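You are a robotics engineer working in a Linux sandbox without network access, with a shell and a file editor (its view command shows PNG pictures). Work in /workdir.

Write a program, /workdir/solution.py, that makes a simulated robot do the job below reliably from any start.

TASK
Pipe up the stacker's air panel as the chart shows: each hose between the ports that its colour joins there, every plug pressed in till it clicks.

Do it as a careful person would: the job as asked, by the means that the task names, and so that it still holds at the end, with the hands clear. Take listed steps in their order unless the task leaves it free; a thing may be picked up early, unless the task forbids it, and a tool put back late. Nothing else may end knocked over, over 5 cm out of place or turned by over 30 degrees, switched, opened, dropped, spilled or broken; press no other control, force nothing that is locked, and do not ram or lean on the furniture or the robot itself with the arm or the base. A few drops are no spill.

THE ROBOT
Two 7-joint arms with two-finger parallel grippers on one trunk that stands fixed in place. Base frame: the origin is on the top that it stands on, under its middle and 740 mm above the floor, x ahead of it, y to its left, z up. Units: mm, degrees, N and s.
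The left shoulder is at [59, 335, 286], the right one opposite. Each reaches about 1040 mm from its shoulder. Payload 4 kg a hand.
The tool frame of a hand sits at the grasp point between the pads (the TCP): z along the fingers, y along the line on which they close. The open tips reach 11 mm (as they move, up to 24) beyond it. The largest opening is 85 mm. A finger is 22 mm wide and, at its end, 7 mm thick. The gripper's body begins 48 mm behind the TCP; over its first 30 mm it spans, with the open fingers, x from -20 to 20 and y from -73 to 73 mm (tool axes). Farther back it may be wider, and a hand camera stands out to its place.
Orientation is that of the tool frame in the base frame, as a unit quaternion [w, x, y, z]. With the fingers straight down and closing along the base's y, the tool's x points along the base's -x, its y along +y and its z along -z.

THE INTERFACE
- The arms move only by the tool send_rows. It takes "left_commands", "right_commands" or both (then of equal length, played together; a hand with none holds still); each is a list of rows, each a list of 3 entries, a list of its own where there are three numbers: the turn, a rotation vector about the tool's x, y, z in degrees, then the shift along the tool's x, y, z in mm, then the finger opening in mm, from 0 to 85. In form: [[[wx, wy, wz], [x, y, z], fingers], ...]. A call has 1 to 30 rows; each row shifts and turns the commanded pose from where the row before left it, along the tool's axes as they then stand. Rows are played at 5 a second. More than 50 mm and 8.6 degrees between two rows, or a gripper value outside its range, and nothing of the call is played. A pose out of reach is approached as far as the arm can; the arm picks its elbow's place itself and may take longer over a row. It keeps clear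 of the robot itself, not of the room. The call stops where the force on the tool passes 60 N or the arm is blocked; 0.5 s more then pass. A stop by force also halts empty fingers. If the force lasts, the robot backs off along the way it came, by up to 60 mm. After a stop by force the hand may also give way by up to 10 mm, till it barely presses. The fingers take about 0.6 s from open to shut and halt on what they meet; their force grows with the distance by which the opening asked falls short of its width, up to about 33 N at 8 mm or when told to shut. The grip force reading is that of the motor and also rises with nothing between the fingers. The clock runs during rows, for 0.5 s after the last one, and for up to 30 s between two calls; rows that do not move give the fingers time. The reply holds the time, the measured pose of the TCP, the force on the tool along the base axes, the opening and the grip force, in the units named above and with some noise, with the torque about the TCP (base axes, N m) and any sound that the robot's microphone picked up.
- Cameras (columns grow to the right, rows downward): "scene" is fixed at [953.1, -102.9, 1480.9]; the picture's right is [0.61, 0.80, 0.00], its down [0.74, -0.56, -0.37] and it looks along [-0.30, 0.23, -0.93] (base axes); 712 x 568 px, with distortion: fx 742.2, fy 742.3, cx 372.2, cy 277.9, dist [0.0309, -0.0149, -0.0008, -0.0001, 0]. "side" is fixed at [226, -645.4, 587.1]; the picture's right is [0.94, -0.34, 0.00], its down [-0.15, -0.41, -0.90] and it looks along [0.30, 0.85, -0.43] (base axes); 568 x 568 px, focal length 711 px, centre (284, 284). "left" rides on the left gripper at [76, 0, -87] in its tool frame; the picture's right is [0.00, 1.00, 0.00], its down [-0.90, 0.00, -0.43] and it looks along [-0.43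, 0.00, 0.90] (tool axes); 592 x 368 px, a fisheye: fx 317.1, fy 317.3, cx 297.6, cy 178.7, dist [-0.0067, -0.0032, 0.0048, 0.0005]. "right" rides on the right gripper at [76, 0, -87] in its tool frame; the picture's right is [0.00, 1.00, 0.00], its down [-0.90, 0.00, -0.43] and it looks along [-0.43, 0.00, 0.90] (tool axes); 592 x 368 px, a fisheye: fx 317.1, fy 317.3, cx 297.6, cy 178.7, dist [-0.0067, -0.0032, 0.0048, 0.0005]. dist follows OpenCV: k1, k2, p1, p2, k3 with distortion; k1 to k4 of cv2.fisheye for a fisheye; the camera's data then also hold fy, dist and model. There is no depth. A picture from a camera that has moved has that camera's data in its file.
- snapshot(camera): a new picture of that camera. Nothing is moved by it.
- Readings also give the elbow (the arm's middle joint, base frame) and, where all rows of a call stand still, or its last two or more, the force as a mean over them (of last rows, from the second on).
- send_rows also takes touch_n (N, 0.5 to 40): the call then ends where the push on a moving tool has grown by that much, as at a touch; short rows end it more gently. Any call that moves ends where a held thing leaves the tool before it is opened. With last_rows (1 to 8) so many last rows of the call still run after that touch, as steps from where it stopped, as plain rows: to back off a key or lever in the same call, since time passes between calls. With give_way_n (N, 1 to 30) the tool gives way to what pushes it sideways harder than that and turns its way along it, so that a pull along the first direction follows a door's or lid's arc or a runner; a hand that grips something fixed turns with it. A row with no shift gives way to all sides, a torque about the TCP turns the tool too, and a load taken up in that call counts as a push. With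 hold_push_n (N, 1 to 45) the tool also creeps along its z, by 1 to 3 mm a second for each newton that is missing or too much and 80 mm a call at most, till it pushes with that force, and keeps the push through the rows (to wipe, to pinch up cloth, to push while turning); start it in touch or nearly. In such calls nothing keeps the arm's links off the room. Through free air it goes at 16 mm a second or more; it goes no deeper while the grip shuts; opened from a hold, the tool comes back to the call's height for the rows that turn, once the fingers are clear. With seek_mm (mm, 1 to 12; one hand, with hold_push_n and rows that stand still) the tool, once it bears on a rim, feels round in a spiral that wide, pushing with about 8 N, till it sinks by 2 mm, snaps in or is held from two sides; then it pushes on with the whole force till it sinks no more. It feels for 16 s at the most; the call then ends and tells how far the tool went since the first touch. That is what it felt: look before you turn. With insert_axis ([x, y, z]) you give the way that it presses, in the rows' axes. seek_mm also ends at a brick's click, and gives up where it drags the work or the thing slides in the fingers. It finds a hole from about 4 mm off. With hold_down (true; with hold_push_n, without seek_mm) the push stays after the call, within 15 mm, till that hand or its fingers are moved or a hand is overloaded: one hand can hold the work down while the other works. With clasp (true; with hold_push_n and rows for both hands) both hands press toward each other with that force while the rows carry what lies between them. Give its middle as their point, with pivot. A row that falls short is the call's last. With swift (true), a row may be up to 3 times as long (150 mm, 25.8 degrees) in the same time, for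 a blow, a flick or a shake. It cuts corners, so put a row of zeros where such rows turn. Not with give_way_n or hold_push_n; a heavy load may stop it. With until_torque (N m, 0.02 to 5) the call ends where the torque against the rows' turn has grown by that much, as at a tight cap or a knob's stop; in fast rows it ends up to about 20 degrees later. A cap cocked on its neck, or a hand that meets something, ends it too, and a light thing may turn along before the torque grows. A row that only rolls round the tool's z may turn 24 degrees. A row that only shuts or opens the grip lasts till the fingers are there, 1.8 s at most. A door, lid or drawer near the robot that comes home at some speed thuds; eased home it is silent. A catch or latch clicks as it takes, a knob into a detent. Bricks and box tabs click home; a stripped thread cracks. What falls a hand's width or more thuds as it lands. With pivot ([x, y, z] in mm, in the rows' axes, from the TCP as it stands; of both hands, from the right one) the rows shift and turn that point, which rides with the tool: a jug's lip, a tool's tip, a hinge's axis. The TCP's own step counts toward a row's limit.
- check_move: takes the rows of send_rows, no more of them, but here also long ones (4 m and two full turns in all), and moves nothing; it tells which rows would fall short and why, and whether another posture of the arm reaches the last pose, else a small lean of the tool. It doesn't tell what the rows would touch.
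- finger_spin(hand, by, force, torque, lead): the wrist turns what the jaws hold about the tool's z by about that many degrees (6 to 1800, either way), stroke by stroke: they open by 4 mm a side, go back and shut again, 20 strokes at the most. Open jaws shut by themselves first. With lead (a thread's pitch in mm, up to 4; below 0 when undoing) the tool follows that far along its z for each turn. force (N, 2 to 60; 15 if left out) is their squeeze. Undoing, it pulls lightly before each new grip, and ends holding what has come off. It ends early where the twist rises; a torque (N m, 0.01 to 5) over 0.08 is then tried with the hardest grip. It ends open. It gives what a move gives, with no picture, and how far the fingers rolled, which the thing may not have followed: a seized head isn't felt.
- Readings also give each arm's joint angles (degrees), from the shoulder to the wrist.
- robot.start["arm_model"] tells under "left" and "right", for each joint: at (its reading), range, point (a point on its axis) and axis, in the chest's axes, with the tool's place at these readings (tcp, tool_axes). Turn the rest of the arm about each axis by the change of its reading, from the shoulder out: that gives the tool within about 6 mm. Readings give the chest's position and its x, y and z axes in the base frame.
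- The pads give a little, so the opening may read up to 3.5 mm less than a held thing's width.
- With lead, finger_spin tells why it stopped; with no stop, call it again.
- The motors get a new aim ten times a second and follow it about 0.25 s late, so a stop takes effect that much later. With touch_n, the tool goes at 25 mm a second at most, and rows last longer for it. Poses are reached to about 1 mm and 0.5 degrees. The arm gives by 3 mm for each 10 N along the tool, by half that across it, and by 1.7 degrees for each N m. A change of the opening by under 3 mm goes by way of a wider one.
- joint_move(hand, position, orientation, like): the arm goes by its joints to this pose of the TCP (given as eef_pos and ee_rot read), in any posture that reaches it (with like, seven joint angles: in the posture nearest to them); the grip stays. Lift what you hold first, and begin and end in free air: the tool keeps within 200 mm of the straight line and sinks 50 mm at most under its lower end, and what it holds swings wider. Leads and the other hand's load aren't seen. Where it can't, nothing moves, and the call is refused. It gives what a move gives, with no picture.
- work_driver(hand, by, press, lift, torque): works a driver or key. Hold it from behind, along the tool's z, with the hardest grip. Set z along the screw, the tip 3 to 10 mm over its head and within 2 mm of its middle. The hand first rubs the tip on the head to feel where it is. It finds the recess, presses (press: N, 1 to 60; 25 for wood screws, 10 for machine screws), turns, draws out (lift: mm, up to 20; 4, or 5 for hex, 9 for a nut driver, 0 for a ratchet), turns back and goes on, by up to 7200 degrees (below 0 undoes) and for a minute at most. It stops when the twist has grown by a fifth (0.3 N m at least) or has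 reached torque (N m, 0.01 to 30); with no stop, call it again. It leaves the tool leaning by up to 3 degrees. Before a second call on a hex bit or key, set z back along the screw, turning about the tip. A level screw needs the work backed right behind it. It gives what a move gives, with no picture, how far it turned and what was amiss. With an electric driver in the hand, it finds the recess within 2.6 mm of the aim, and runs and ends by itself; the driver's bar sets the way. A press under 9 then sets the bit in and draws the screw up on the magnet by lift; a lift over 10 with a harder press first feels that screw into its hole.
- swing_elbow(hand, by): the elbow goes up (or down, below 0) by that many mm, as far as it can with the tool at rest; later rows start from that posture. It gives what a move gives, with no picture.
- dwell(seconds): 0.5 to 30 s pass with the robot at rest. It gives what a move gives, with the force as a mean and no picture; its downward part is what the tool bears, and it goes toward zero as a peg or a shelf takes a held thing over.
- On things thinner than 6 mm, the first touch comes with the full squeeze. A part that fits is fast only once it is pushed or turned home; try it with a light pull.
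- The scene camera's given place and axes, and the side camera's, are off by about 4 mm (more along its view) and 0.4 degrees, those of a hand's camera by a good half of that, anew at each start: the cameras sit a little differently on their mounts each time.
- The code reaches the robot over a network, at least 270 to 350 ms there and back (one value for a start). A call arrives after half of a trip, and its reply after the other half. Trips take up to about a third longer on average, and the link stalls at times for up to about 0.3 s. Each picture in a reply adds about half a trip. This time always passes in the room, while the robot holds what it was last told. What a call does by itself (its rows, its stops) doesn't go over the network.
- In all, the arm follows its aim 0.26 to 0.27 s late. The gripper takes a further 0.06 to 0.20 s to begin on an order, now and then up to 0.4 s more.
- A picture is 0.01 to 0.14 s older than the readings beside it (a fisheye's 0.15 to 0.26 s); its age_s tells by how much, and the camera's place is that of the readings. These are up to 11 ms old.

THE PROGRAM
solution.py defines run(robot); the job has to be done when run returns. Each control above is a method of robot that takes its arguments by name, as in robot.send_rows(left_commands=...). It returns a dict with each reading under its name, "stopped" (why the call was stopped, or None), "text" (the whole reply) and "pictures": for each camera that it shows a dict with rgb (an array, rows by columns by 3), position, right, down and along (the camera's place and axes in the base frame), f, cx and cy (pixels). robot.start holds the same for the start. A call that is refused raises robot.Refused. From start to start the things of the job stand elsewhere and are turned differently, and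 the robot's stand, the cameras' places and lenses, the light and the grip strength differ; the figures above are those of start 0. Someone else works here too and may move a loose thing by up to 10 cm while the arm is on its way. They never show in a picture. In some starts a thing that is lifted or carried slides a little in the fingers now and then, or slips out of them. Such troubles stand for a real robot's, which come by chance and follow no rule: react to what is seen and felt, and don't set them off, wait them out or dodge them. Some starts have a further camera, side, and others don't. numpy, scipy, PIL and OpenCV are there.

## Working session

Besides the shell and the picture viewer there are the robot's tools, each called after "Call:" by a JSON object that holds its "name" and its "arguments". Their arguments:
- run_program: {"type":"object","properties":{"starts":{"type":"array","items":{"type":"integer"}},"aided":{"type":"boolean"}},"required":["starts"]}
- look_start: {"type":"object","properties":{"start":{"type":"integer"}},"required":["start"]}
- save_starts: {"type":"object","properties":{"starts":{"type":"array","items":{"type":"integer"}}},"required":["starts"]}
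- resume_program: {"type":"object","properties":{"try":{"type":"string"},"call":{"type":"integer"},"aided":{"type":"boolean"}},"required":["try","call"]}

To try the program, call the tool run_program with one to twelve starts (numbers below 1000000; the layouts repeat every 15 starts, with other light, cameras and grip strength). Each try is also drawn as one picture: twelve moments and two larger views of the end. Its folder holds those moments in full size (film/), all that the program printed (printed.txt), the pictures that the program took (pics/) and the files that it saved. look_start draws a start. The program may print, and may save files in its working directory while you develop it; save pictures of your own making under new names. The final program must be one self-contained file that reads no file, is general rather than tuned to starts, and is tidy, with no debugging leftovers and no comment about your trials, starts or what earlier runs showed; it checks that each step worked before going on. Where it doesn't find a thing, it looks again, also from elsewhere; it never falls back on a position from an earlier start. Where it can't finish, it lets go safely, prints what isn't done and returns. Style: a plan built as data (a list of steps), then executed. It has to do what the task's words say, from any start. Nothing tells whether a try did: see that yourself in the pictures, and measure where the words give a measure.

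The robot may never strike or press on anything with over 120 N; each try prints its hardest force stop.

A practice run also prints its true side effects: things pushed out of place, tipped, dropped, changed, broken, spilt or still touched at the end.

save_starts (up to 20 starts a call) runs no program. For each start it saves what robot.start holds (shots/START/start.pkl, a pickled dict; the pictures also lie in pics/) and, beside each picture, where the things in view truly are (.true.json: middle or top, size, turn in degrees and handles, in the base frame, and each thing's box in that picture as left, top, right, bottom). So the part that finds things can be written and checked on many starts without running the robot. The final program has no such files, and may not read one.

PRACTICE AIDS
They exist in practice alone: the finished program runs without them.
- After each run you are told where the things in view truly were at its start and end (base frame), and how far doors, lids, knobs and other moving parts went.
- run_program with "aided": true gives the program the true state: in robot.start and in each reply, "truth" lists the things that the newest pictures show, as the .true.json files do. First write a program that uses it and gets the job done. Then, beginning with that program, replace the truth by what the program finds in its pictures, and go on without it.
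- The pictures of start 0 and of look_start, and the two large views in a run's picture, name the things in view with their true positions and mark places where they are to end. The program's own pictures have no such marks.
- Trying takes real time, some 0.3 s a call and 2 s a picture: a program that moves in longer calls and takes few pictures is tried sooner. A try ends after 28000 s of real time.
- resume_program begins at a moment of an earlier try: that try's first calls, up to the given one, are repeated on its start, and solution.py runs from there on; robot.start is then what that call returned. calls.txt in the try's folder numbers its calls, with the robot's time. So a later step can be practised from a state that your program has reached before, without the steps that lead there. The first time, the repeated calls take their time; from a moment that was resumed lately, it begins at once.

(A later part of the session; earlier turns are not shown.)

Call:
{"name": "run_program", "arguments": {"starts": [105,106,109,110,111,112,113,115,116,117,125,131], "aided": true}}

```text
start 105: the program ran to its end; ended at 941 s after 324 calls; force stops 0; side effects: none; picture: runs/018_start105/film.png
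truly, at the start (base frame, mm): blue air hose middle [358.0, 30.0, 4.0]; blue hose plug middle [466.0, 79.0, 8.0], turned 126.0 degrees; blue hose plug middle [438.0, 117.0, 8.0], turned 126.0 degrees; green air hose middle [306.0, 76.0, 9.0]; green hose plug middle [396.0, 157.0, 8.0], turned 145.0 degrees; green hose plug middle [335.0, 192.0, 9.0], turned 152.0 degrees; yellow air hose middle [275.0, 169.0, 4.0]; yellow hose plug middle [329.0, 275.0, 8.0], turned 166.0 degrees; yellow hose plug middle [278.0, 288.0, 8.0], turned 164.0 degrees; red air hose middle [853.0, 561.0, 4.0]; red hose plug middle [798.0, 456.0, 8.0], turned 141.0 degrees; red hose plug middle [761.0, 486.0, 8.0], turned 141.0 degrees; black air hose middle [778.0, 703.0, 4.0]; black hose plug middle [762.0, 585.0, 8.0], turned 161.0 degrees; black hose plug middle [717.0, 601.0, 8.0], turned 161.0 degrees; hose chart middle [289.0, 521.0, 133.0], turned 47.0 degrees
truly, at the end (base frame, mm): blue air hose middle [532.0, 272.0, 181.0]; blue hose plug middle [502.0, 234.0, 73.0], turned -32.0 degrees; blue hose plug middle [558.0, 291.0, 60.0], turned 30.0 degrees; green air hose middle [536.0, 377.0, 174.0]; green hose plug middle [470.0, 414.0, 70.0], turned -2.0 degrees; green hose plug middle [590.0, 322.0, 59.0], turned -1.0 degrees; yellow air hose middle [517.0, 351.0, 169.0]; yellow hose plug middle [406.0, 350.0, 69.0], turned -13.0 degrees; yellow hose plug middle [622.0, 354.0, 59.0], turned 34.0 degrees; red air hose middle [624.0, 458.0, 175.0]; red hose plug middle [654.0, 386.0, 60.0], turned 134.0 degrees; red hose plug middle [583.0, 527.0, 69.0], turned 160.0 degrees; black air hose middle [606.0, 434.0, 171.0]; black hose plug middle [685.0, 418.0, 59.0], turned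 66.0 degrees; black hose plug middle [519.0, 464.0, 69.0], turned 173.0 degrees; hose chart middle [289.0, 521.0, 133.0], turned 47.0 degrees
#324 All hoses are in.
real 1996 s, cpu 159 s

start 106: the program ran to its end; ended at 833 s after 299 calls; force stops 0; side effects: none; picture: runs/018_start106/film.png
truly, at the start (base frame, mm): blue air hose middle [340.0, 28.0, 4.0]; blue hose plug middle [452.0, 66.0, 8.0], turned 120.0 degrees; blue hose plug middle [428.0, 108.0, 8.0], turned 120.0 degrees; green air hose middle [292.0, 136.0, 4.0]; green hose plug middle [397.0, 190.0, 8.0], turned 129.0 degrees; green hose plug middle [366.0, 228.0, 8.0], turned 129.0 degrees; yellow air hose middle [258.0, 269.0, 4.0]; yellow hose plug middle [293.0, 382.0, 8.0], turned 174.0 degrees; yellow hose plug middle [246.0, 387.0, 8.0], turned 174.0 degrees; red air hose middle [942.0, 511.0, 4.0]; red hose plug middle [857.0, 429.0, 8.0], turned 122.0 degrees; red hose plug middle [831.0, 470.0, 8.0], turned 122.0 degrees; black air hose middle [773.0, 706.0, 4.0]; black hose plug middle [712.0, 605.0, 8.0], turned 137.0 degrees; black hose plug middle [677.0, 637.0, 8.0], turned 138.0 degrees; hose chart middle [430.0, 646.0, 133.0], turned 46.0 degrees
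truly, at the end (base frame, mm): blue air hose middle [535.0, 272.0, 181.0]; blue hose plug middle [502.0, 234.0, 74.0], turned -27.0 degrees; blue hose plug middle [558.0, 291.0, 59.0], turned 22.0 degrees; green air hose middle [536.0, 377.0, 173.0]; green hose plug middle [470.0, 414.0, 69.0], turned 5.0 degrees; green hose plug middle [590.0, 323.0, 59.0], turned 6.0 degrees; yellow air hose middle [517.0, 352.0, 169.0]; yellow hose plug middle [406.0, 350.0, 70.0], turned -13.0 degrees; yellow hose plug middle [622.0, 354.0, 59.0], turned 35.0 degrees; red air hose middle [625.0, 458.0, 175.0]; red hose plug middle [654.0, 386.0, 59.0], turned 119.0 degrees; red hose plug middle [583.0, 528.0, 69.0], turned 161.0 degrees; black air hose middle [607.0, 437.0, 172.0]; black hose plug middle [685.0, 418.0, 59.0], turned 76.0 degrees; black hose plug middle [519.0, 464.0, 69.0], turned -168.0 degrees; hose chart middle [430.0, 646.0, 133.0], turned 46.0 degrees
#299 All hoses are in.
real 1818 s, cpu 129 s

start 109: the program ran to its end; ended at 1147 s after 400 calls; force stops 0; side effects: none; picture: runs/018_start109/film.png
truly, at the start (base frame, mm): blue air hose middle [435.0, 1.0, 4.0]; blue hose plug middle [542.0, 51.0, 8.0], turned 127.0 degrees; blue hose plug middle [513.0, 90.0, 8.0], turned 127.0 degrees; green air hose middle [326.0, 112.0, 4.0]; green hose plug middle [437.0, 152.0, 8.0], turned 122.0 degrees; green hose plug middle [411.0, 193.0, 8.0], turned 122.0 degrees; yellow air hose middle [233.0, 208.0, 4.0]; yellow hose plug middle [344.0, 247.0, 8.0], turned 121.0 degrees; yellow hose plug middle [320.0, 288.0, 8.0], turned 121.0 degrees; red air hose middle [889.0, 554.0, 7.0]; red hose plug middle [811.0, 467.0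, 8.0], turned -32.0 degrees; red hose plug middle [836.0, 450.0, 8.0], turned -39.0 degrees; black air hose middle [706.0, 660.0, 7.0]; black hose plug middle [758.0, 561.0, 8.0], turned 34.0 degrees; black hose plug middle [710.0, 546.0, 9.0], turned -4.0 degrees; hose chart middle [447.0, 603.0, 133.0], turned 39.0 degrees
truly, at the end (base frame, mm): blue air hose middle [571.0, 235.0, 180.0]; blue hose plug middle [594.0, 255.0, 59.0], turned -58.0 degrees; blue hose plug middle [537.0, 199.0, 74.0], turned -102.0 degrees; green air hose middle [577.0, 340.0, 174.0]; green hose plug middle [506.0, 379.0, 69.0], turned -68.0 degrees; green hose plug middle [625.0, 287.0, 59.0], turned 13.0 degrees; yellow air hose middle [553.0, 320.0, 168.0]; yellow hose plug middle [442.0, 316.0, 69.0], turned -8.0 degrees; yellow hose plug middle [657.0, 319.0, 59.0], turned -36.0 degrees; red air hose middle [648.0, 413.0, 174.0]; red hose plug middle [618.0, 492.0, 69.0], turned -35.0 degrees; red hose plug middle [689.0, 351.0, 59.0], turned -65.0 degrees; black air hose middle [644.0, 429.0, 166.0]; black hose plug middle [721.0, 383.0, 59.0], turned -96.0 degrees; black hose plug middle [555.0, 429.0, 69.0], turned -124.0 degrees; hose chart middle [447.0, 603.0, 133.0], turned 39.0 degrees
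truly, parts that move: stapler arm turns from 0 (shut) to 9 (open) degrees: -0 at the start, -0 to -0 on the way, -0 at the end
#165 fit the black hose: the fingers closed to 0 mm, not on the black plug
#400 All hoses are in.
real 2252 s, cpu 186 s

start 110: the program ran to its end; ended at 1219 s after 416 calls; force stops 0; side effects: none; picture: runs/018_start110/film.png
truly, at the start (base frame, mm): blue air hose middle [369.0, 13.0, 6.0]; blue hose plug middle [488.0, 15.0, 8.0], turned 103.0 degrees; blue hose plug middle [472.0, 75.0, 8.0], turned 109.0 degrees; green air hose middle [351.0, 29.0, 10.0]; green hose plug middle [413.0, 124.0, 8.0], turned -39.0 degrees; green hose plug middle [383.0, 136.0, 9.0], turned -10.0 degrees; yellow air hose middle [260.0, 173.0, 4.0]; yellow hose plug middle [363.0, 231.0, 8.0], turned 131.0 degrees; yellow hose plug middle [332.0, 267.0, 8.0], turned 131.0 degrees; red air hose middle [923.0, 550.0, 4.0]; red hose plug middle [845.0, 461.0, 8.0], turned 127.0 degrees; red hose plug middle [816.0, 499.0, 8.0], turned 128.0 degrees; black air hose middle [842.0, 623.0, 4.0]; black hose plug middle [779.0, 523.0, 8.0], turned 136.0 degrees; black hose plug middle [744.0, 556.0, 8.0], turned 136.0 degrees; hose chart middle [349.0, 615.0, 133.0], turned 48.0 degrees
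truly, at the end (base frame, mm): blue air hose middle [571.0, 228.0, 180.0]; blue hose plug middle [594.0, 255.0, 60.0], turned 132.0 degrees; blue hose plug middle [537.0, 199.0, 74.0], turned 166.0 degrees; green air hose middle [567.0, 329.0, 174.0]; green hose plug middle [625.0, 287.0, 59.0], turned 179.0 degrees; green hose plug middle [505.0, 379.0, 69.0], turned 89.0 degrees; yellow air hose middle [550.0, 322.0, 169.0]; yellow hose plug middle [442.0, 315.0, 69.0], turned -17.0 degrees; yellow hose plug middle [657.0, 319.0, 60.0], turned -19.0 degrees; red air hose middle [657.0, 422.0, 175.0]; red hose plug middle [689.0, 351.0, 59.0], turned 125.0 degrees; red hose plug middle [618.0, 492.0, 69.0], turned 152.0 degrees; black air hose middle [641.0, 403.0, 172.0]; black hose plug middle [721.0, 383.0, 59.0], turned 76.0 degrees; black hose plug middle [555.0, 429.0, 69.0], turned -166.0 degrees; hose chart middle [349.0, 615.0, 133.0], turned 48.0 degrees
truly, parts that move: stapler arm turns from 0 (shut) to 9 (open) degrees: -0 at the start, -0 to -0 on the way, -0 at the end
#203 fit the yellow hose: the yellow plug isn't where it was
#234 fit the green hose: no free way for the left arm
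#235 fit the green hose: no free way for the left arm
#344 fit the blue hose: the other end of the blue hose doesn't hang free
#416 All hoses are in.
real 2462 s, cpu 225 s

start 111: the program ran to its end; ended at 1048 s after 360 calls; force stops 0; side effects: none; picture: runs/018_start111/film.png
truly, at the start (base frame, mm): blue air hose middle [418.0, 4.0, 4.0]; blue hose plug middle [526.0, 51.0, 8.0], turned 125.0 degrees; blue hose plug middle [499.0, 90.0, 8.0], turned 125.0 degrees; green air hose middle [328.0, 28.0, 4.0]; green hose plug middle [421.0, 100.0, 8.0], turned 139.0 degrees; green hose plug middle [385.0, 131.0, 8.0], turned 139.0 degrees; yellow air hose middle [306.0, 148.0, 4.0]; yellow hose plug middle [397.0, 224.0, 8.0], turned 142.0 degrees; yellow hose plug middle [359.0, 254.0, 8.0], turned 142.0 degrees; red air hose middle [887.0, 544.0, 4.0]; red hose plug middle [806.0, 457.0, 8.0], turned 125.0 degrees; red hose plug middle [778.0, 496.0, 8.0], turned 125.0 degrees; black air hose middle [810.0, 649.0, 4.0]; black hose plug middle [750.0, 548.0, 8.0], turned 138.0 degrees; black hose plug middle [714.0, 580.0, 8.0], turned 138.0 degrees; hose chart middle [464.0, 619.0, 133.0], turned 42.0 degrees
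truly, at the end (base frame, mm): blue air hose middle [575.0, 231.0, 181.0]; blue hose plug middle [594.0, 255.0, 59.0], turned -94.0 degrees; blue hose plug middle [537.0, 199.0, 73.0], turned -135.0 degrees; green air hose middle [576.0, 339.0, 175.0]; green hose plug middle [506.0, 379.0, 70.0], turned -77.0 degrees; green hose plug middle [626.0, 287.0, 60.0], turned 14.0 degrees; yellow air hose middle [539.0, 370.0, 111.0]; yellow hose plug middle [441.0, 315.0, 69.0], turned -7.0 degrees; yellow hose plug middle [657.0, 319.0, 59.0], turned -5.0 degrees; red air hose middle [660.0, 422.0, 175.0]; red hose plug middle [689.0, 351.0, 59.0], turned 144.0 degrees; red hose plug middle [618.0, 492.0, 70.0], turned 141.0 degrees; black air hose middle [642.0, 400.0, 172.0]; black hose plug middle [721.0, 382.0, 59.0], turned 75.0 degrees; black hose plug middle [555.0, 429.0, 69.0], turned 178.0 degrees; hose chart middle [464.0, 619.0, 133.0], turned 42.0 degrees
#82 fit the red hose: the red plug isn't where it was
#152 fit the red hose: the fingers met something on their way to the red plug
#360 All hoses are in.
real 2092 s, cpu 176 s

start 112: the program ran to its end; ended at 964 s after 339 calls; force stops 0; side effects: none; picture: runs/018_start112/film.png
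truly, at the start (base frame, mm): blue air hose middle [414.0, -24.0, 4.0]; blue hose plug middle [527.0, 9.0, 8.0], turned 118.0 degrees; blue hose plug middle [505.0, 52.0, 8.0], turned 118.0 degrees; green air hose middle [263.0, 53.0, 4.0]; green hose plug middle [376.0, 88.0, 8.0], turned 119.0 degrees; green hose plug middle [353.0, 130.0, 8.0], turned 119.0 degrees; yellow air hose middle [216.0, 195.0, 4.0]; yellow hose plug middle [294.0, 284.0, 8.0], turned 151.0 degrees; yellow hose plug middle [252.0, 307.0, 8.0], turned 150.0 degrees; red air hose middle [920.0, 495.0, 4.0]; red hose plug middle [864.0, 391.0, 8.0], turned 140.0 degrees; red hose plug middle [827.0, 422.0, 8.0], turned 140.0 degrees; black air hose middle [782.0, 621.0, 4.0]; black hose plug middle [690.0, 546.0, 8.0], turned 118.0 degrees; black hose plug middle [668.0, 588.0, 8.0], turned 118.0 degrees; hose chart middle [404.0, 581.0, 133.0], turned 43.0 degrees
truly, at the end (base frame, mm): blue air hose middle [534.0, 203.0, 180.0]; blue hose plug middle [502.0, 163.0, 73.0], turned -49.0 degrees; blue hose plug middle [558.0, 220.0, 60.0], turned 31.0 degrees; green air hose middle [540.0, 302.0, 175.0]; green hose plug middle [471.0, 343.0, 69.0], turned -82.0 degrees; green hose plug middle [590.0, 252.0, 59.0], turned 10.0 degrees; yellow air hose middle [517.0, 286.0, 169.0]; yellow hose plug middle [407.0, 280.0, 69.0], turned -19.0 degrees; yellow hose plug middle [621.0, 283.0, 60.0], turned -29.0 degrees; red air hose middle [612.0, 378.0, 173.0]; red hose plug middle [583.0, 457.0, 69.0], turned -1.0 degrees; red hose plug middle [654.0, 316.0, 59.0], turned -31.0 degrees; black air hose middle [608.0, 368.0, 172.0]; black hose plug middle [686.0, 347.0, 59.0], turned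 93.0 degrees; black hose plug middle [519.0, 393.0, 69.0], turned -151.0 degrees; hose chart middle [404.0, 581.0, 133.0], turned 43.0 degrees
#203 fit the yellow hose: the yellow plug isn't where it was
#339 All hoses are in.
real 1995 s, cpu 173 s

start 113: the program crashed; ended at 1866 s after 630 calls; force stops 0; side effects: none; picture: runs/018_start113/film.png
truly, at the start (base frame, mm): blue air hose middle [402.0, -1.0, 4.0]; blue hose plug middle [515.0, 36.0, 8.0], turned 120.0 degrees; blue hose plug middle [491.0, 78.0, 8.0], turned 120.0 degrees; green air hose middle [323.0, 112.0, 7.0]; green hose plug middle [442.0, 121.0, 8.0], turned 105.0 degrees; green hose plug middle [426.0, 166.0, 8.0], turned 104.0 degrees; yellow air hose middle [270.0, 176.0, 6.0]; yellow hose plug middle [316.0, 284.0, 8.0], turned 166.0 degrees; yellow hose plug middle [283.0, 291.0, 8.0], turned 162.0 degrees; red air hose middle [946.0, 524.0, 4.0]; red hose plug middle [842.0, 468.0, 8.0], turned 107.0 degrees; red hose plug middle [829.0, 514.0, 8.0], turned 107.0 degrees; black air hose middle [741.0, 691.0, 4.0]; black hose plug middle [702.0, 578.0, 8.0], turned 149.0 degrees; black hose plug middle [661.0, 603.0, 8.0], turned 150.0 degrees; hose chart middle [433.0, 626.0, 133.0], turned 51.0 degrees
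truly, at the end (base frame, mm): blue air hose middle [551.0, 260.0, 175.0]; blue hose plug middle [593.0, 256.0, 59.0], turned -86.0 degrees; blue hose plug middle [537.0, 199.0, 75.0], turned -127.0 degrees; green air hose middle [571.0, 335.0, 175.0]; green hose plug middle [505.0, 379.0, 69.0], turned -28.0 degrees; green hose plug middle [625.0, 287.0, 59.0], turned 1.0 degrees; yellow air hose middle [496.0, 317.0, 158.0]; yellow hose plug middle [441.0, 315.0, 69.0], turned -3.0 degrees; yellow hose plug middle [482.0, 314.0, 31.0], turned 2.0 degrees; red air hose middle [658.0, 420.0, 175.0]; red hose plug middle [689.0, 351.0, 59.0], turned 142.0 degrees; red hose plug middle [618.0, 492.0, 70.0], turned 155.0 degrees; black air hose middle [642.0, 399.0, 171.0]; black hose plug middle [721.0, 383.0, 59.0], turned 69.0 degrees; black hose plug middle [555.0, 429.0, 69.0], turned 159.0 degrees
truly, parts that move: stapler arm turns from 0 (shut) to 9 (open) degrees: -0 at the start, -0 to -0 on the way, -0 at the end
he {colour} hose", job.fit, (colour, plugs), tries=6) for colour, plugs in turns]
    ~~~~~~~^^^^^^^^^^^^^^^^^^^^^^^^^^^^^^^^^^^^^^^^^^^^^^^^^^^^^^^^^^^^^^^^^^^^^^^^^^^^^^^^^^^^^^^^^^^^^^^^^^^^
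            + [Step("check the ports", scout.check_ports)])
            ^^^^^^^^^^^^^^^^^^^^^^^^^^^^^^^^^^^^^^^^^^^^^^^
  File "solution.py", line 2935, in execute
    step.action(*step.arguments)
    ~~~~~~~~~~~^^^^^^^^^^^^^^^^^
  File "solution.py", line 3020, in g
    r=f(self,*a,**k)
  File "solution.py", line 2872, in fit
    self.seat_second(hose) if plugs == 2 else self.stand_aside(hose)
    ~~~~~~~~~~~~~~~~^^^^^^
  File "solution.py", line 2836, in seat_second
    self.take(self.prepare(hose, self.planner.second_plug, self.planner.shifting))
              ~~~~~~~~~~~~^^^^^^^^^^^^^^^^^^^^^^^^^^^^^^^^^^^^^^^^^^^^^^^^^^^^^^^
  File "solution.py", line 2816, in prepare
    self.scout.locate(hose)
    ~~~~~~~~~~~~~~~~~^^^^^^
  File "solution.py", line 2543, in locate
    self.look_anew(target, *sides, looked)
    ~~~~~~~~~~~~~~^^^^^^^^^^^^^^^^^^^^^^^^
  File "solution.py", line 2337, in look_anew
    return self.look_at(target, distances, elevations, rate=rate)
           ~~~~~~~~~~~~^^^^^^^^^^^^^^^^^^^^^^^^^^^^^^^^^^^^^^^^^^
  File "solution.py", line 2323, in look_at
    self.pilot.aim(self.hand, target, *sides, **rate)
    ~~~~~~~~~~~~~~^^^^^^^^^^^^^^^^^^^^^^^^^^^^^^^^^^^
  File "solution.py", line 1651, in aim
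    self.stand_at(hand, tools, 0.0 if rate is None else rate(tools))
    ~~~~~~~~~~~~~^^^^^^^^^^^^^^^^^^^^^^^^^^^^^^^^^^^^^^^^^^^^^^^^^^^
  File "solution.py", line 1642, in stand_at
    self.travel(hand, q[keep], costs[keep] + 40 * soft + 6 * shortfall(hard, 60) + BLOCKED * (hard < 22))
    ~~~~~~~~~~~^^^^^^^^^^^^^^^^^^^^^^^^^^^^^^^^^^^^^^^^^^^^^^^^^^^^^^^^^^^^^^^^^^^^^^^^^^^^^^^^^^^^^^^^^^
  File "solution.py", line 1591, in travel
    if all(self._leg(hand, q) for q in stops) and self._leg(hand, end, goals and goals[i]):
                                                  ~~~~~~~~~^^^^^^^^^^^^^^^^^^^^^^^^^^^^^^^
  File "solution.py", line 1599, in _leg
    return self.rig.swing(hand, q, goal)
           ~~~~~~~~~~~~~~^^^^^^^^^^^^^^^
  File "solution.py", line 1430, in swing
    stopped = self.call("joint_move", hand=hand, position=goal.p.tolist(), orientation=[w, x, y, z], like=q.tolist())
  File "solution.py", line 2976, in _c
    if t-_T0>3900: raise TimeoutError('dev limit')
                   ^^^^^^^^^^^^^^^^^^^^^^^^^^^^^^^
TimeoutError: dev limit

start 115: the program ran to its end; ended at 953 s after 350 calls; force stops 0; side effects: none; picture: runs/018_start115/film.png
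truly, at the start (base frame, mm): blue air hose middle [503.0, -75.0, 3.0]; blue hose plug middle [543.0, 37.0, 8.0], turned 172.0 degrees; blue hose plug middle [495.0, 43.0, 8.0], turned 172.0 degrees; green air hose middle [341.0, 86.0, 4.0]; green hose plug middle [448.0, 137.0, 8.0], turned 127.0 degrees; green hose plug middle [419.0, 175.0, 8.0], turned 127.0 degrees; yellow air hose middle [253.0, 214.0, 4.0]; yellow hose plug middle [327.0, 307.0, 8.0], turned 154.0 degrees; yellow hose plug middle [284.0, 328.0, 8.0], turned 153.0 degrees; red air hose middle [854.0, 577.0, 4.0]; red hose plug middle [847.0, 459.0, 8.0], turned 165.0 degrees; red hose plug middle [800.0, 472.0, 8.0], turned 165.0 degrees; black air hose middle [756.0, 694.0, 4.0]; black hose plug middle [734.0, 578.0, 8.0], turned 158.0 degrees; black hose plug middle [690.0, 596.0, 8.0], turned 158.0 degrees; hose chart middle [393.0, 594.0, 133.0], turned 51.0 degrees
truly, at the end (base frame, mm): blue air hose middle [570.0, 235.0, 181.0]; blue hose plug middle [537.0, 199.0, 73.0], turned -23.0 degrees; blue hose plug middle [593.0, 255.0, 60.0], turned 23.0 degrees; green air hose middle [574.0, 333.0, 175.0]; green hose plug middle [506.0, 378.0, 69.0], turned -90.0 degrees; green hose plug middle [625.0, 287.0, 59.0], turned 0.0 degrees; yellow air hose middle [553.0, 324.0, 168.0]; yellow hose plug middle [442.0, 316.0, 69.0], turned -20.0 degrees; yellow hose plug middle [657.0, 319.0, 59.0], turned -16.0 degrees; red air hose middle [661.0, 419.0, 174.0]; red hose plug middle [618.0, 492.0, 69.0], turned -172.0 degrees; red hose plug middle [689.0, 351.0, 60.0], turned -68.0 degrees; black air hose middle [639.0, 395.0, 171.0]; black hose plug middle [721.0, 383.0, 59.0], turned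 85.0 degrees; black hose plug middle [554.0, 429.0, 69.0], turned 115.0 degrees; hose chart middle [393.0, 594.0, 133.0], turned 51.0 degrees
#350 All hoses are in.
real 1994 s, cpu 169 s

start 116: the program crashed; ended at 1733 s after 565 calls; force stops 0; side effects: none; picture: runs/018_start116/film.png
truly, at the start (base frame, mm): blue air hose middle [379.0, 30.0, 4.0]; blue hose plug middle [496.0, 43.0, 8.0], turned 108.0 degrees; blue hose plug middle [482.0, 89.0, 8.0], turned 108.0 degrees; green air hose middle [327.0, 54.0, 8.0]; green hose plug middle [416.0, 120.0, 10.0], turned -60.0 degrees; green hose plug middle [400.0, 143.0, 8.0], turned -34.0 degrees; yellow air hose middle [269.0, 177.0, 4.0]; yellow hose plug middle [339.0, 272.0, 8.0], turned 154.0 degrees; yellow hose plug middle [297.0, 293.0, 8.0], turned 156.0 degrees; red air hose middle [841.0, 650.0, 4.0]; red hose plug middle [837.0, 531.0, 8.0], turned 166.0 degrees; red hose plug middle [791.0, 543.0, 8.0], turned 167.0 degrees; black air hose middle [727.0, 713.0, 4.0]; black hose plug middle [652.0, 621.0, 8.0], turned 129.0 degrees; black hose plug middle [622.0, 658.0, 8.0], turned 129.0 degrees; hose chart middle [258.0, 553.0, 133.0], turned 46.0 degrees
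truly, at the end (base frame, mm): blue air hose middle [534.0, 269.0, 181.0]; blue hose plug middle [501.0, 234.0, 73.0], turned -19.0 degrees; blue hose plug middle [558.0, 290.0, 59.0], turned 28.0 degrees; green air hose middle [512.0, 365.0, 136.0]; green hose plug middle [589.0, 323.0, 59.0], turned 180.0 degrees; green hose plug middle [470.0, 414.0, 69.0], turned -45.0 degrees; yellow air hose middle [511.0, 390.0, 158.0]; yellow hose plug middle [406.0, 351.0, 71.0], turned -12.0 degrees; yellow hose plug middle [621.0, 355.0, 59.0], turned -7.0 degrees; red air hose middle [624.0, 456.0, 173.0]; red hose plug middle [583.0, 527.0, 69.0], turned -163.0 degrees; red hose plug middle [653.0, 387.0, 59.0], turned -78.0 degrees; black air hose middle [605.0, 433.0, 171.0]; black hose plug middle [685.0, 418.0, 59.0], turned 79.0 degrees; black hose plug middle [519.0, 464.0, 69.0], turned 108.0 degrees
 on the green plug
#414 fit the green hose: carrying the green plug failed: stopped in row 14 (left hand): the force on the tool changed by as much as was asked; the commanded pose now lies on the row's line, as far along as the tool got
#469 fit the green hose: the fingers met something on their way to the green plug
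real 3909 s, cpu 284 s
Traceback (most recent call last):
  File "solution.py", line 3057, in run
    try: _run(robot)
         ~~~~^^^^^^^
  File "solution.py", line 2962, in run
    undone = [f"fit the {colour} hose" for colour, _ in turns] + execute(job, [Step("clear the hands", job.clear_hands)])
                                                                 ~~~~~~~^^^^^^^^^^^^^^^^^^^^^^^^^^^^^^^^^^^^^^^^^^^^^^^^^
  File "solution.py", line 2935, in execute
    step.action(*step.arguments)
    ~~~~~~~~~~~^^^^^^^^^^^^^^^^^
  File "solution.py", line 2918, in clear_hands
    self.pilot.park(self.hand)
    ~~~~~~~~~~~~~~~^^^^^^^^^^^
  File "solution.py", line 1660, in park
    self.stand_at(hand, tools, np.abs(outward - (55 if beside_panel else 25)) / 6 + np.abs(height - 480) / 100)
    ~~~~~~~~~~~~~^^^^^^^^^^^^^^^^^^^^^^^^^^^^^^^^^^^^^^^^^^^^^^^^^^^^^^^^^^^^^^^^^^^^^^^^^^^^^^^^^^^^^^^^^^^^^^
  File "solution.py", line 1642, in stand_at
    self.travel(hand, q[keep], costs[keep] + 40 * soft + 6 * shortfall(hard, 60) + BLOCKED * (hard < 22))
    ~~~~~~~~~~~^^^^^^^^^^^^^^^^^^^^^^^^^^^^^^^^^^^^^^^^^^^^^^^^^^^^^^^^^^^^^^^^^^^^^^^^^^^^^^^^^^^^^^^^^^
  File "solution.py", line 1591, in travel
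    if all(self._leg(hand, q) for q in stops) and self._leg(hand, end, goals and goals[i]):
       ~~~^^^^^^^^^^^^^^^^^^^^^^^^^^^^^^^^^^^
  File "solution.py", line 1591, in <genexpr>
    if all(self._leg(hand, q) for q in stops) and self._leg(hand, end, goals and goals[i]):
           ~~~~~~~~~^^^^^^^^^
  File "solution.py", line 1599, in _leg
    return self.rig.swing(hand, q, goal)
           ~~~~~~~~~~~~~~^^^^^^^^^^^^^^^
  File "solution.py", line 1430, in swing
    stopped = self.call("joint_move", hand=hand, position=goal.p.tolist(), orientation=[w, x, y, z], like=q.tolist())
  File "solution.py", line 2976, in _c
    if t-_T0>3900: raise TimeoutError('dev limit')
                   ^^^^^^^^^^^^^^^^^^^^^^^^^^^^^^^
TimeoutError: dev limit

start 117: the program ran to its end; ended at 922 s after 332 calls; force stops 0; side effects: none; picture: runs/018_start117/film.png
truly, at the start (base frame, mm): blue air hose middle [420.0, -17.0, 4.0]; blue hose plug middle [510.0, 59.0, 8.0], turned 142.0 degrees; blue hose plug middle [473.0, 89.0, 8.0], turned 141.0 degrees; green air hose middle [376.0, 71.0, 4.0]; green hose plug middle [457.0, 156.0, 8.0], turned 148.0 degrees; green hose plug middle [416.0, 182.0, 8.0], turned 148.0 degrees; yellow air hose middle [223.0, 198.0, 4.0]; yellow hose plug middle [306.0, 283.0, 8.0], turned 147.0 degrees; yellow hose plug middle [266.0, 309.0, 8.0], turned 147.0 degrees; red air hose middle [916.0, 582.0, 4.0]; red hose plug middle [876.0, 471.0, 8.0], turned 149.0 degrees; red hose plug middle [835.0, 496.0, 8.0], turned 149.0 degrees; black air hose middle [802.0, 643.0, 4.0]; black hose plug middle [713.0, 565.0, 8.0], turned 119.0 degrees; black hose plug middle [690.0, 606.0, 8.0], turned 120.0 degrees;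 hose chart middle [378.0, 582.0, 133.0], turned 46.0 degrees
truly, at the end (base frame, mm): blue air hose middle [572.0, 230.0, 181.0]; blue hose plug middle [594.0, 255.0, 59.0], turned -93.0 degrees; blue hose plug middle [536.0, 199.0, 73.0], turned -135.0 degrees; green air hose middle [575.0, 337.0, 175.0]; green hose plug middle [506.0, 379.0, 69.0], turned -80.0 degrees; green hose plug middle [625.0, 287.0, 60.0], turned 13.0 degrees; yellow air hose middle [552.0, 325.0, 169.0]; yellow hose plug middle [442.0, 316.0, 69.0], turned -17.0 degrees; yellow hose plug middle [657.0, 319.0, 60.0], turned -13.0 degrees; red air hose middle [661.0, 420.0, 173.0]; red hose plug middle [618.0, 492.0, 69.0], turned -170.0 degrees; red hose plug middle [689.0, 351.0, 59.0], turned -67.0 degrees; black air hose middle [641.0, 399.0, 172.0]; black hose plug middle [720.0, 383.0, 59.0], turned 65.0 degrees; black hose plug middle [555.0, 429.0, 69.0], turned 169.0 degrees; hose chart middle [378.0, 582.0, 133.0], turned 46.0 degrees
#332 All hoses are in.
real 1945 s, cpu 152 s

start 125: the program ran to its end; ended at 1231 s after 406 calls; force stops 0; side effects: none; picture: runs/018_start125/film.png
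truly, at the start (base frame, mm): blue air hose middle [369.0, 13.0, 6.0]; blue hose plug middle [488.0, 15.0, 8.0], turned 103.0 degrees; blue hose plug middle [472.0, 75.0, 8.0], turned 109.0 degrees; green air hose middle [351.0, 29.0, 10.0]; green hose plug middle [413.0, 124.0, 8.0], turned -39.0 degrees; green hose plug middle [383.0, 136.0, 9.0], turned -10.0 degrees; yellow air hose middle [260.0, 173.0, 4.0]; yellow hose plug middle [363.0, 231.0, 8.0], turned 131.0 degrees; yellow hose plug middle [332.0, 267.0, 8.0], turned 131.0 degrees; red air hose middle [923.0, 550.0, 4.0]; red hose plug middle [845.0, 461.0, 8.0], turned 127.0 degrees; red hose plug middle [816.0, 499.0, 8.0], turned 128.0 degrees; black air hose middle [842.0, 623.0, 4.0]; black hose plug middle [779.0, 523.0, 8.0], turned 136.0 degrees; black hose plug middle [744.0, 556.0, 8.0], turned 136.0 degrees; hose chart middle [349.0, 615.0, 133.0], turned 48.0 degrees
truly, at the end (base frame, mm): blue air hose middle [570.0, 235.0, 181.0]; blue hose plug middle [537.0, 199.0, 73.0], turned -27.0 degrees; blue hose plug middle [594.0, 255.0, 60.0], turned 37.0 degrees; green air hose middle [603.0, 378.0, 136.0]; green hose plug middle [625.0, 287.0, 59.0], turned -171.0 degrees; green hose plug middle [505.0, 378.0, 69.0], turned 156.0 degrees; yellow air hose middle [545.0, 355.0, 127.0]; yellow hose plug middle [441.0, 316.0, 69.0], turned -5.0 degrees; yellow hose plug middle [657.0, 320.0, 59.0], turned -40.0 degrees; red air hose middle [657.0, 422.0, 174.0]; red hose plug middle [689.0, 351.0, 59.0], turned 147.0 degrees; red hose plug middle [618.0, 492.0, 69.0], turned 161.0 degrees; black air hose middle [641.0, 400.0, 172.0]; black hose plug middle [721.0, 383.0, 59.0], turned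 75.0 degrees; black hose plug middle [555.0, 428.0, 69.0], turned -166.0 degrees; hose chart middle [349.0, 615.0, 133.0], turned 48.0 degrees
#212 fit the yellow hose: the fingers closed to 0 mm, not on the yellow plug
#242 fit the green hose: no free way for the left arm
#284 fit the green hose: the fingers met something on their way to the green plug
#304 fit the green hose: carrying the green plug failed: stopped in row 21 (left hand): the force on the tool changed by as much as was asked; the commanded pose now lies on the row's line, as far along as the tool got
#323 fit the green hose: the fingers met something on their way to the green plug
#406 All hoses are in.
real 2635 s, cpu 216 s

start 131: the program ran to its end; ended at 1257 s after 458 calls; force stops 0; side effects: none; picture: runs/018_start131/film.png
truly, at the start (base frame, mm): blue air hose middle [379.0, 30.0, 4.0]; blue hose plug middle [496.0, 43.0, 8.0], turned 108.0 degrees; blue hose plug middle [482.0, 89.0, 8.0], turned 108.0 degrees; green air hose middle [327.0, 54.0, 8.0]; green hose plug middle [416.0, 120.0, 10.0], turned -60.0 degrees; green hose plug middle [400.0, 143.0, 8.0], turned -34.0 degrees; yellow air hose middle [269.0, 177.0, 4.0]; yellow hose plug middle [339.0, 272.0, 8.0], turned 154.0 degrees; yellow hose plug middle [297.0, 293.0, 8.0], turned 156.0 degrees; red air hose middle [841.0, 650.0, 4.0]; red hose plug middle [837.0, 531.0, 8.0], turned 166.0 degrees; red hose plug middle [791.0, 543.0, 8.0], turned 167.0 degrees; black air hose middle [727.0, 713.0, 4.0]; black hose plug middle [652.0, 621.0, 8.0], turned 129.0 degrees; black hose plug middle [622.0, 658.0, 8.0], turned 129.0 degrees; hose chart middle [258.0, 553.0, 133.0], turned 46.0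 degrees
truly, at the end (base frame, mm): blue air hose middle [535.0, 275.0, 180.0]; blue hose plug middle [502.0, 234.0, 73.0], turned -26.0 degrees; blue hose plug middle [558.0, 291.0, 59.0], turned 22.0 degrees; green air hose middle [523.0, 360.0, 171.0]; green hose plug middle [469.0, 414.0, 69.0], turned 12.0 degrees; green hose plug middle [590.0, 323.0, 59.0], turned 162.0 degrees; yellow air hose middle [517.0, 358.0, 169.0]; yellow hose plug middle [406.0, 351.0, 69.0], turned -2.0 degrees; yellow hose plug middle [621.0, 354.0, 60.0], turned -13.0 degrees; red air hose middle [629.0, 460.0, 174.0]; red hose plug middle [654.0, 386.0, 59.0], turned 124.0 degrees; red hose plug middle [583.0, 528.0, 69.0], turned 150.0 degrees; black air hose middle [610.0, 438.0, 172.0]; black hose plug middle [685.0, 418.0, 59.0], turned 138.0 degrees; black hose plug middle [519.0, 464.0, 69.0], turned -126.0 degrees; hose chart middle [258.0, 553.0, 133.0], turned 46.0 degrees
#80 fit the black hose: the black plug isn't in D
#330 fit the green hose: the other end of the green hose doesn't hang free
#458 All hoses are in.
real 2761 s, cpu 200 s
```

```bash
cd /workdir/dev; ls; wc -l src/*.py; ls /workdir/runs | tail -15
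```

```text
a.txt
b.txt
black_eps.pkl
build.sh
cam.py
e1.py
e16a.py
e16b.py
e16c.py
e16d.py
e16e.py
e16f.py
e16g.py
e17a.py
e17b.py
e17c.py
e17d.py
e17e.py
e18.py
e19.py
e2.py
e3.py
e4.py
e5.py
e6.py
ed1.py
ep.py
ev.pkl
fake.py
g1.py
g2.py
g3.py
g4.py
h1.pkl
h1.py
h2.py
h3.pkl
h3.py
h4.py
h5.py
ins.py
lg.py
lib.py
log.py
m1.png
m2.png
m3.png
mont.py
names.py
o1.txt
o11.txt
o14.txt
o2.txt
o5.txt
o8.txt
ops.py
p.prof
p1.py
p2.py
pu.py
r2.py
rod.py
s1.py
s2.py
s3.py
s4.pkl
s4.py
s5.py
s6.py
s7.py
s8.py
s9.py
sh.py
src
src_007
src_009
src_012
src_013
src_014
src_015
src_016
src_017
src_017b
src_018
src_pre13
t1.py
t10.py
t11.py
t12.py
t13.py
t14.py
t15.py
t16.py
t17.py
t18.py
t19.py
t2.py
t20.py
t21.py
t22.py
t23.py
t24.py
t3.py
t30.py
t31.py
t32.py
t33.py
t34.py
t35.py
t36.py
t37.py
t38.py
t39.py
t4.py
t40.py
t41.py
t42.py
t5.py
t50.py
t51.py
t52.py
t53.py
t54.py
t55.py
t56.py
t57.py
t6.py
t60.py
t61.py
t62.py
t63.py
t64.py
t65.py
t66.py
t67.py
t7.py
t70.py
t71.py
t72.py
t8.py
t9.py
tab.py
tr.py
tr1.py
tr2.pkl
tr2.py
tr3.py
tr4.py
v1.py
v2.py
v3.py
v4.py
v5.py
v6.py
x0.py
x1.py
x2.py
    45 src/00_head.py
    42 src/05_things.py
   145 src/10_geom.py
   143 src/20_arm.py
   300 src/30_room.py
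   152 src/40_view.py
   126 src/45_panel.py
    86 src/48_outline.py
   151 src/50_plugs.py
    86 src/55_seek.py
    71 src/57_trace.py
    94 src/60_rig.py
   221 src/65_route.py
   640 src/70_plan.py
   279 src/75_watch.py
   382 src/80_job.py
  2963 total
017_start96
017_start97
017_start98
018_start105
018_start106
018_start109
018_start110
018_start111
018_start112
018_start113
018_start115
018_start116
018_start117
018_start125
018_start131
```

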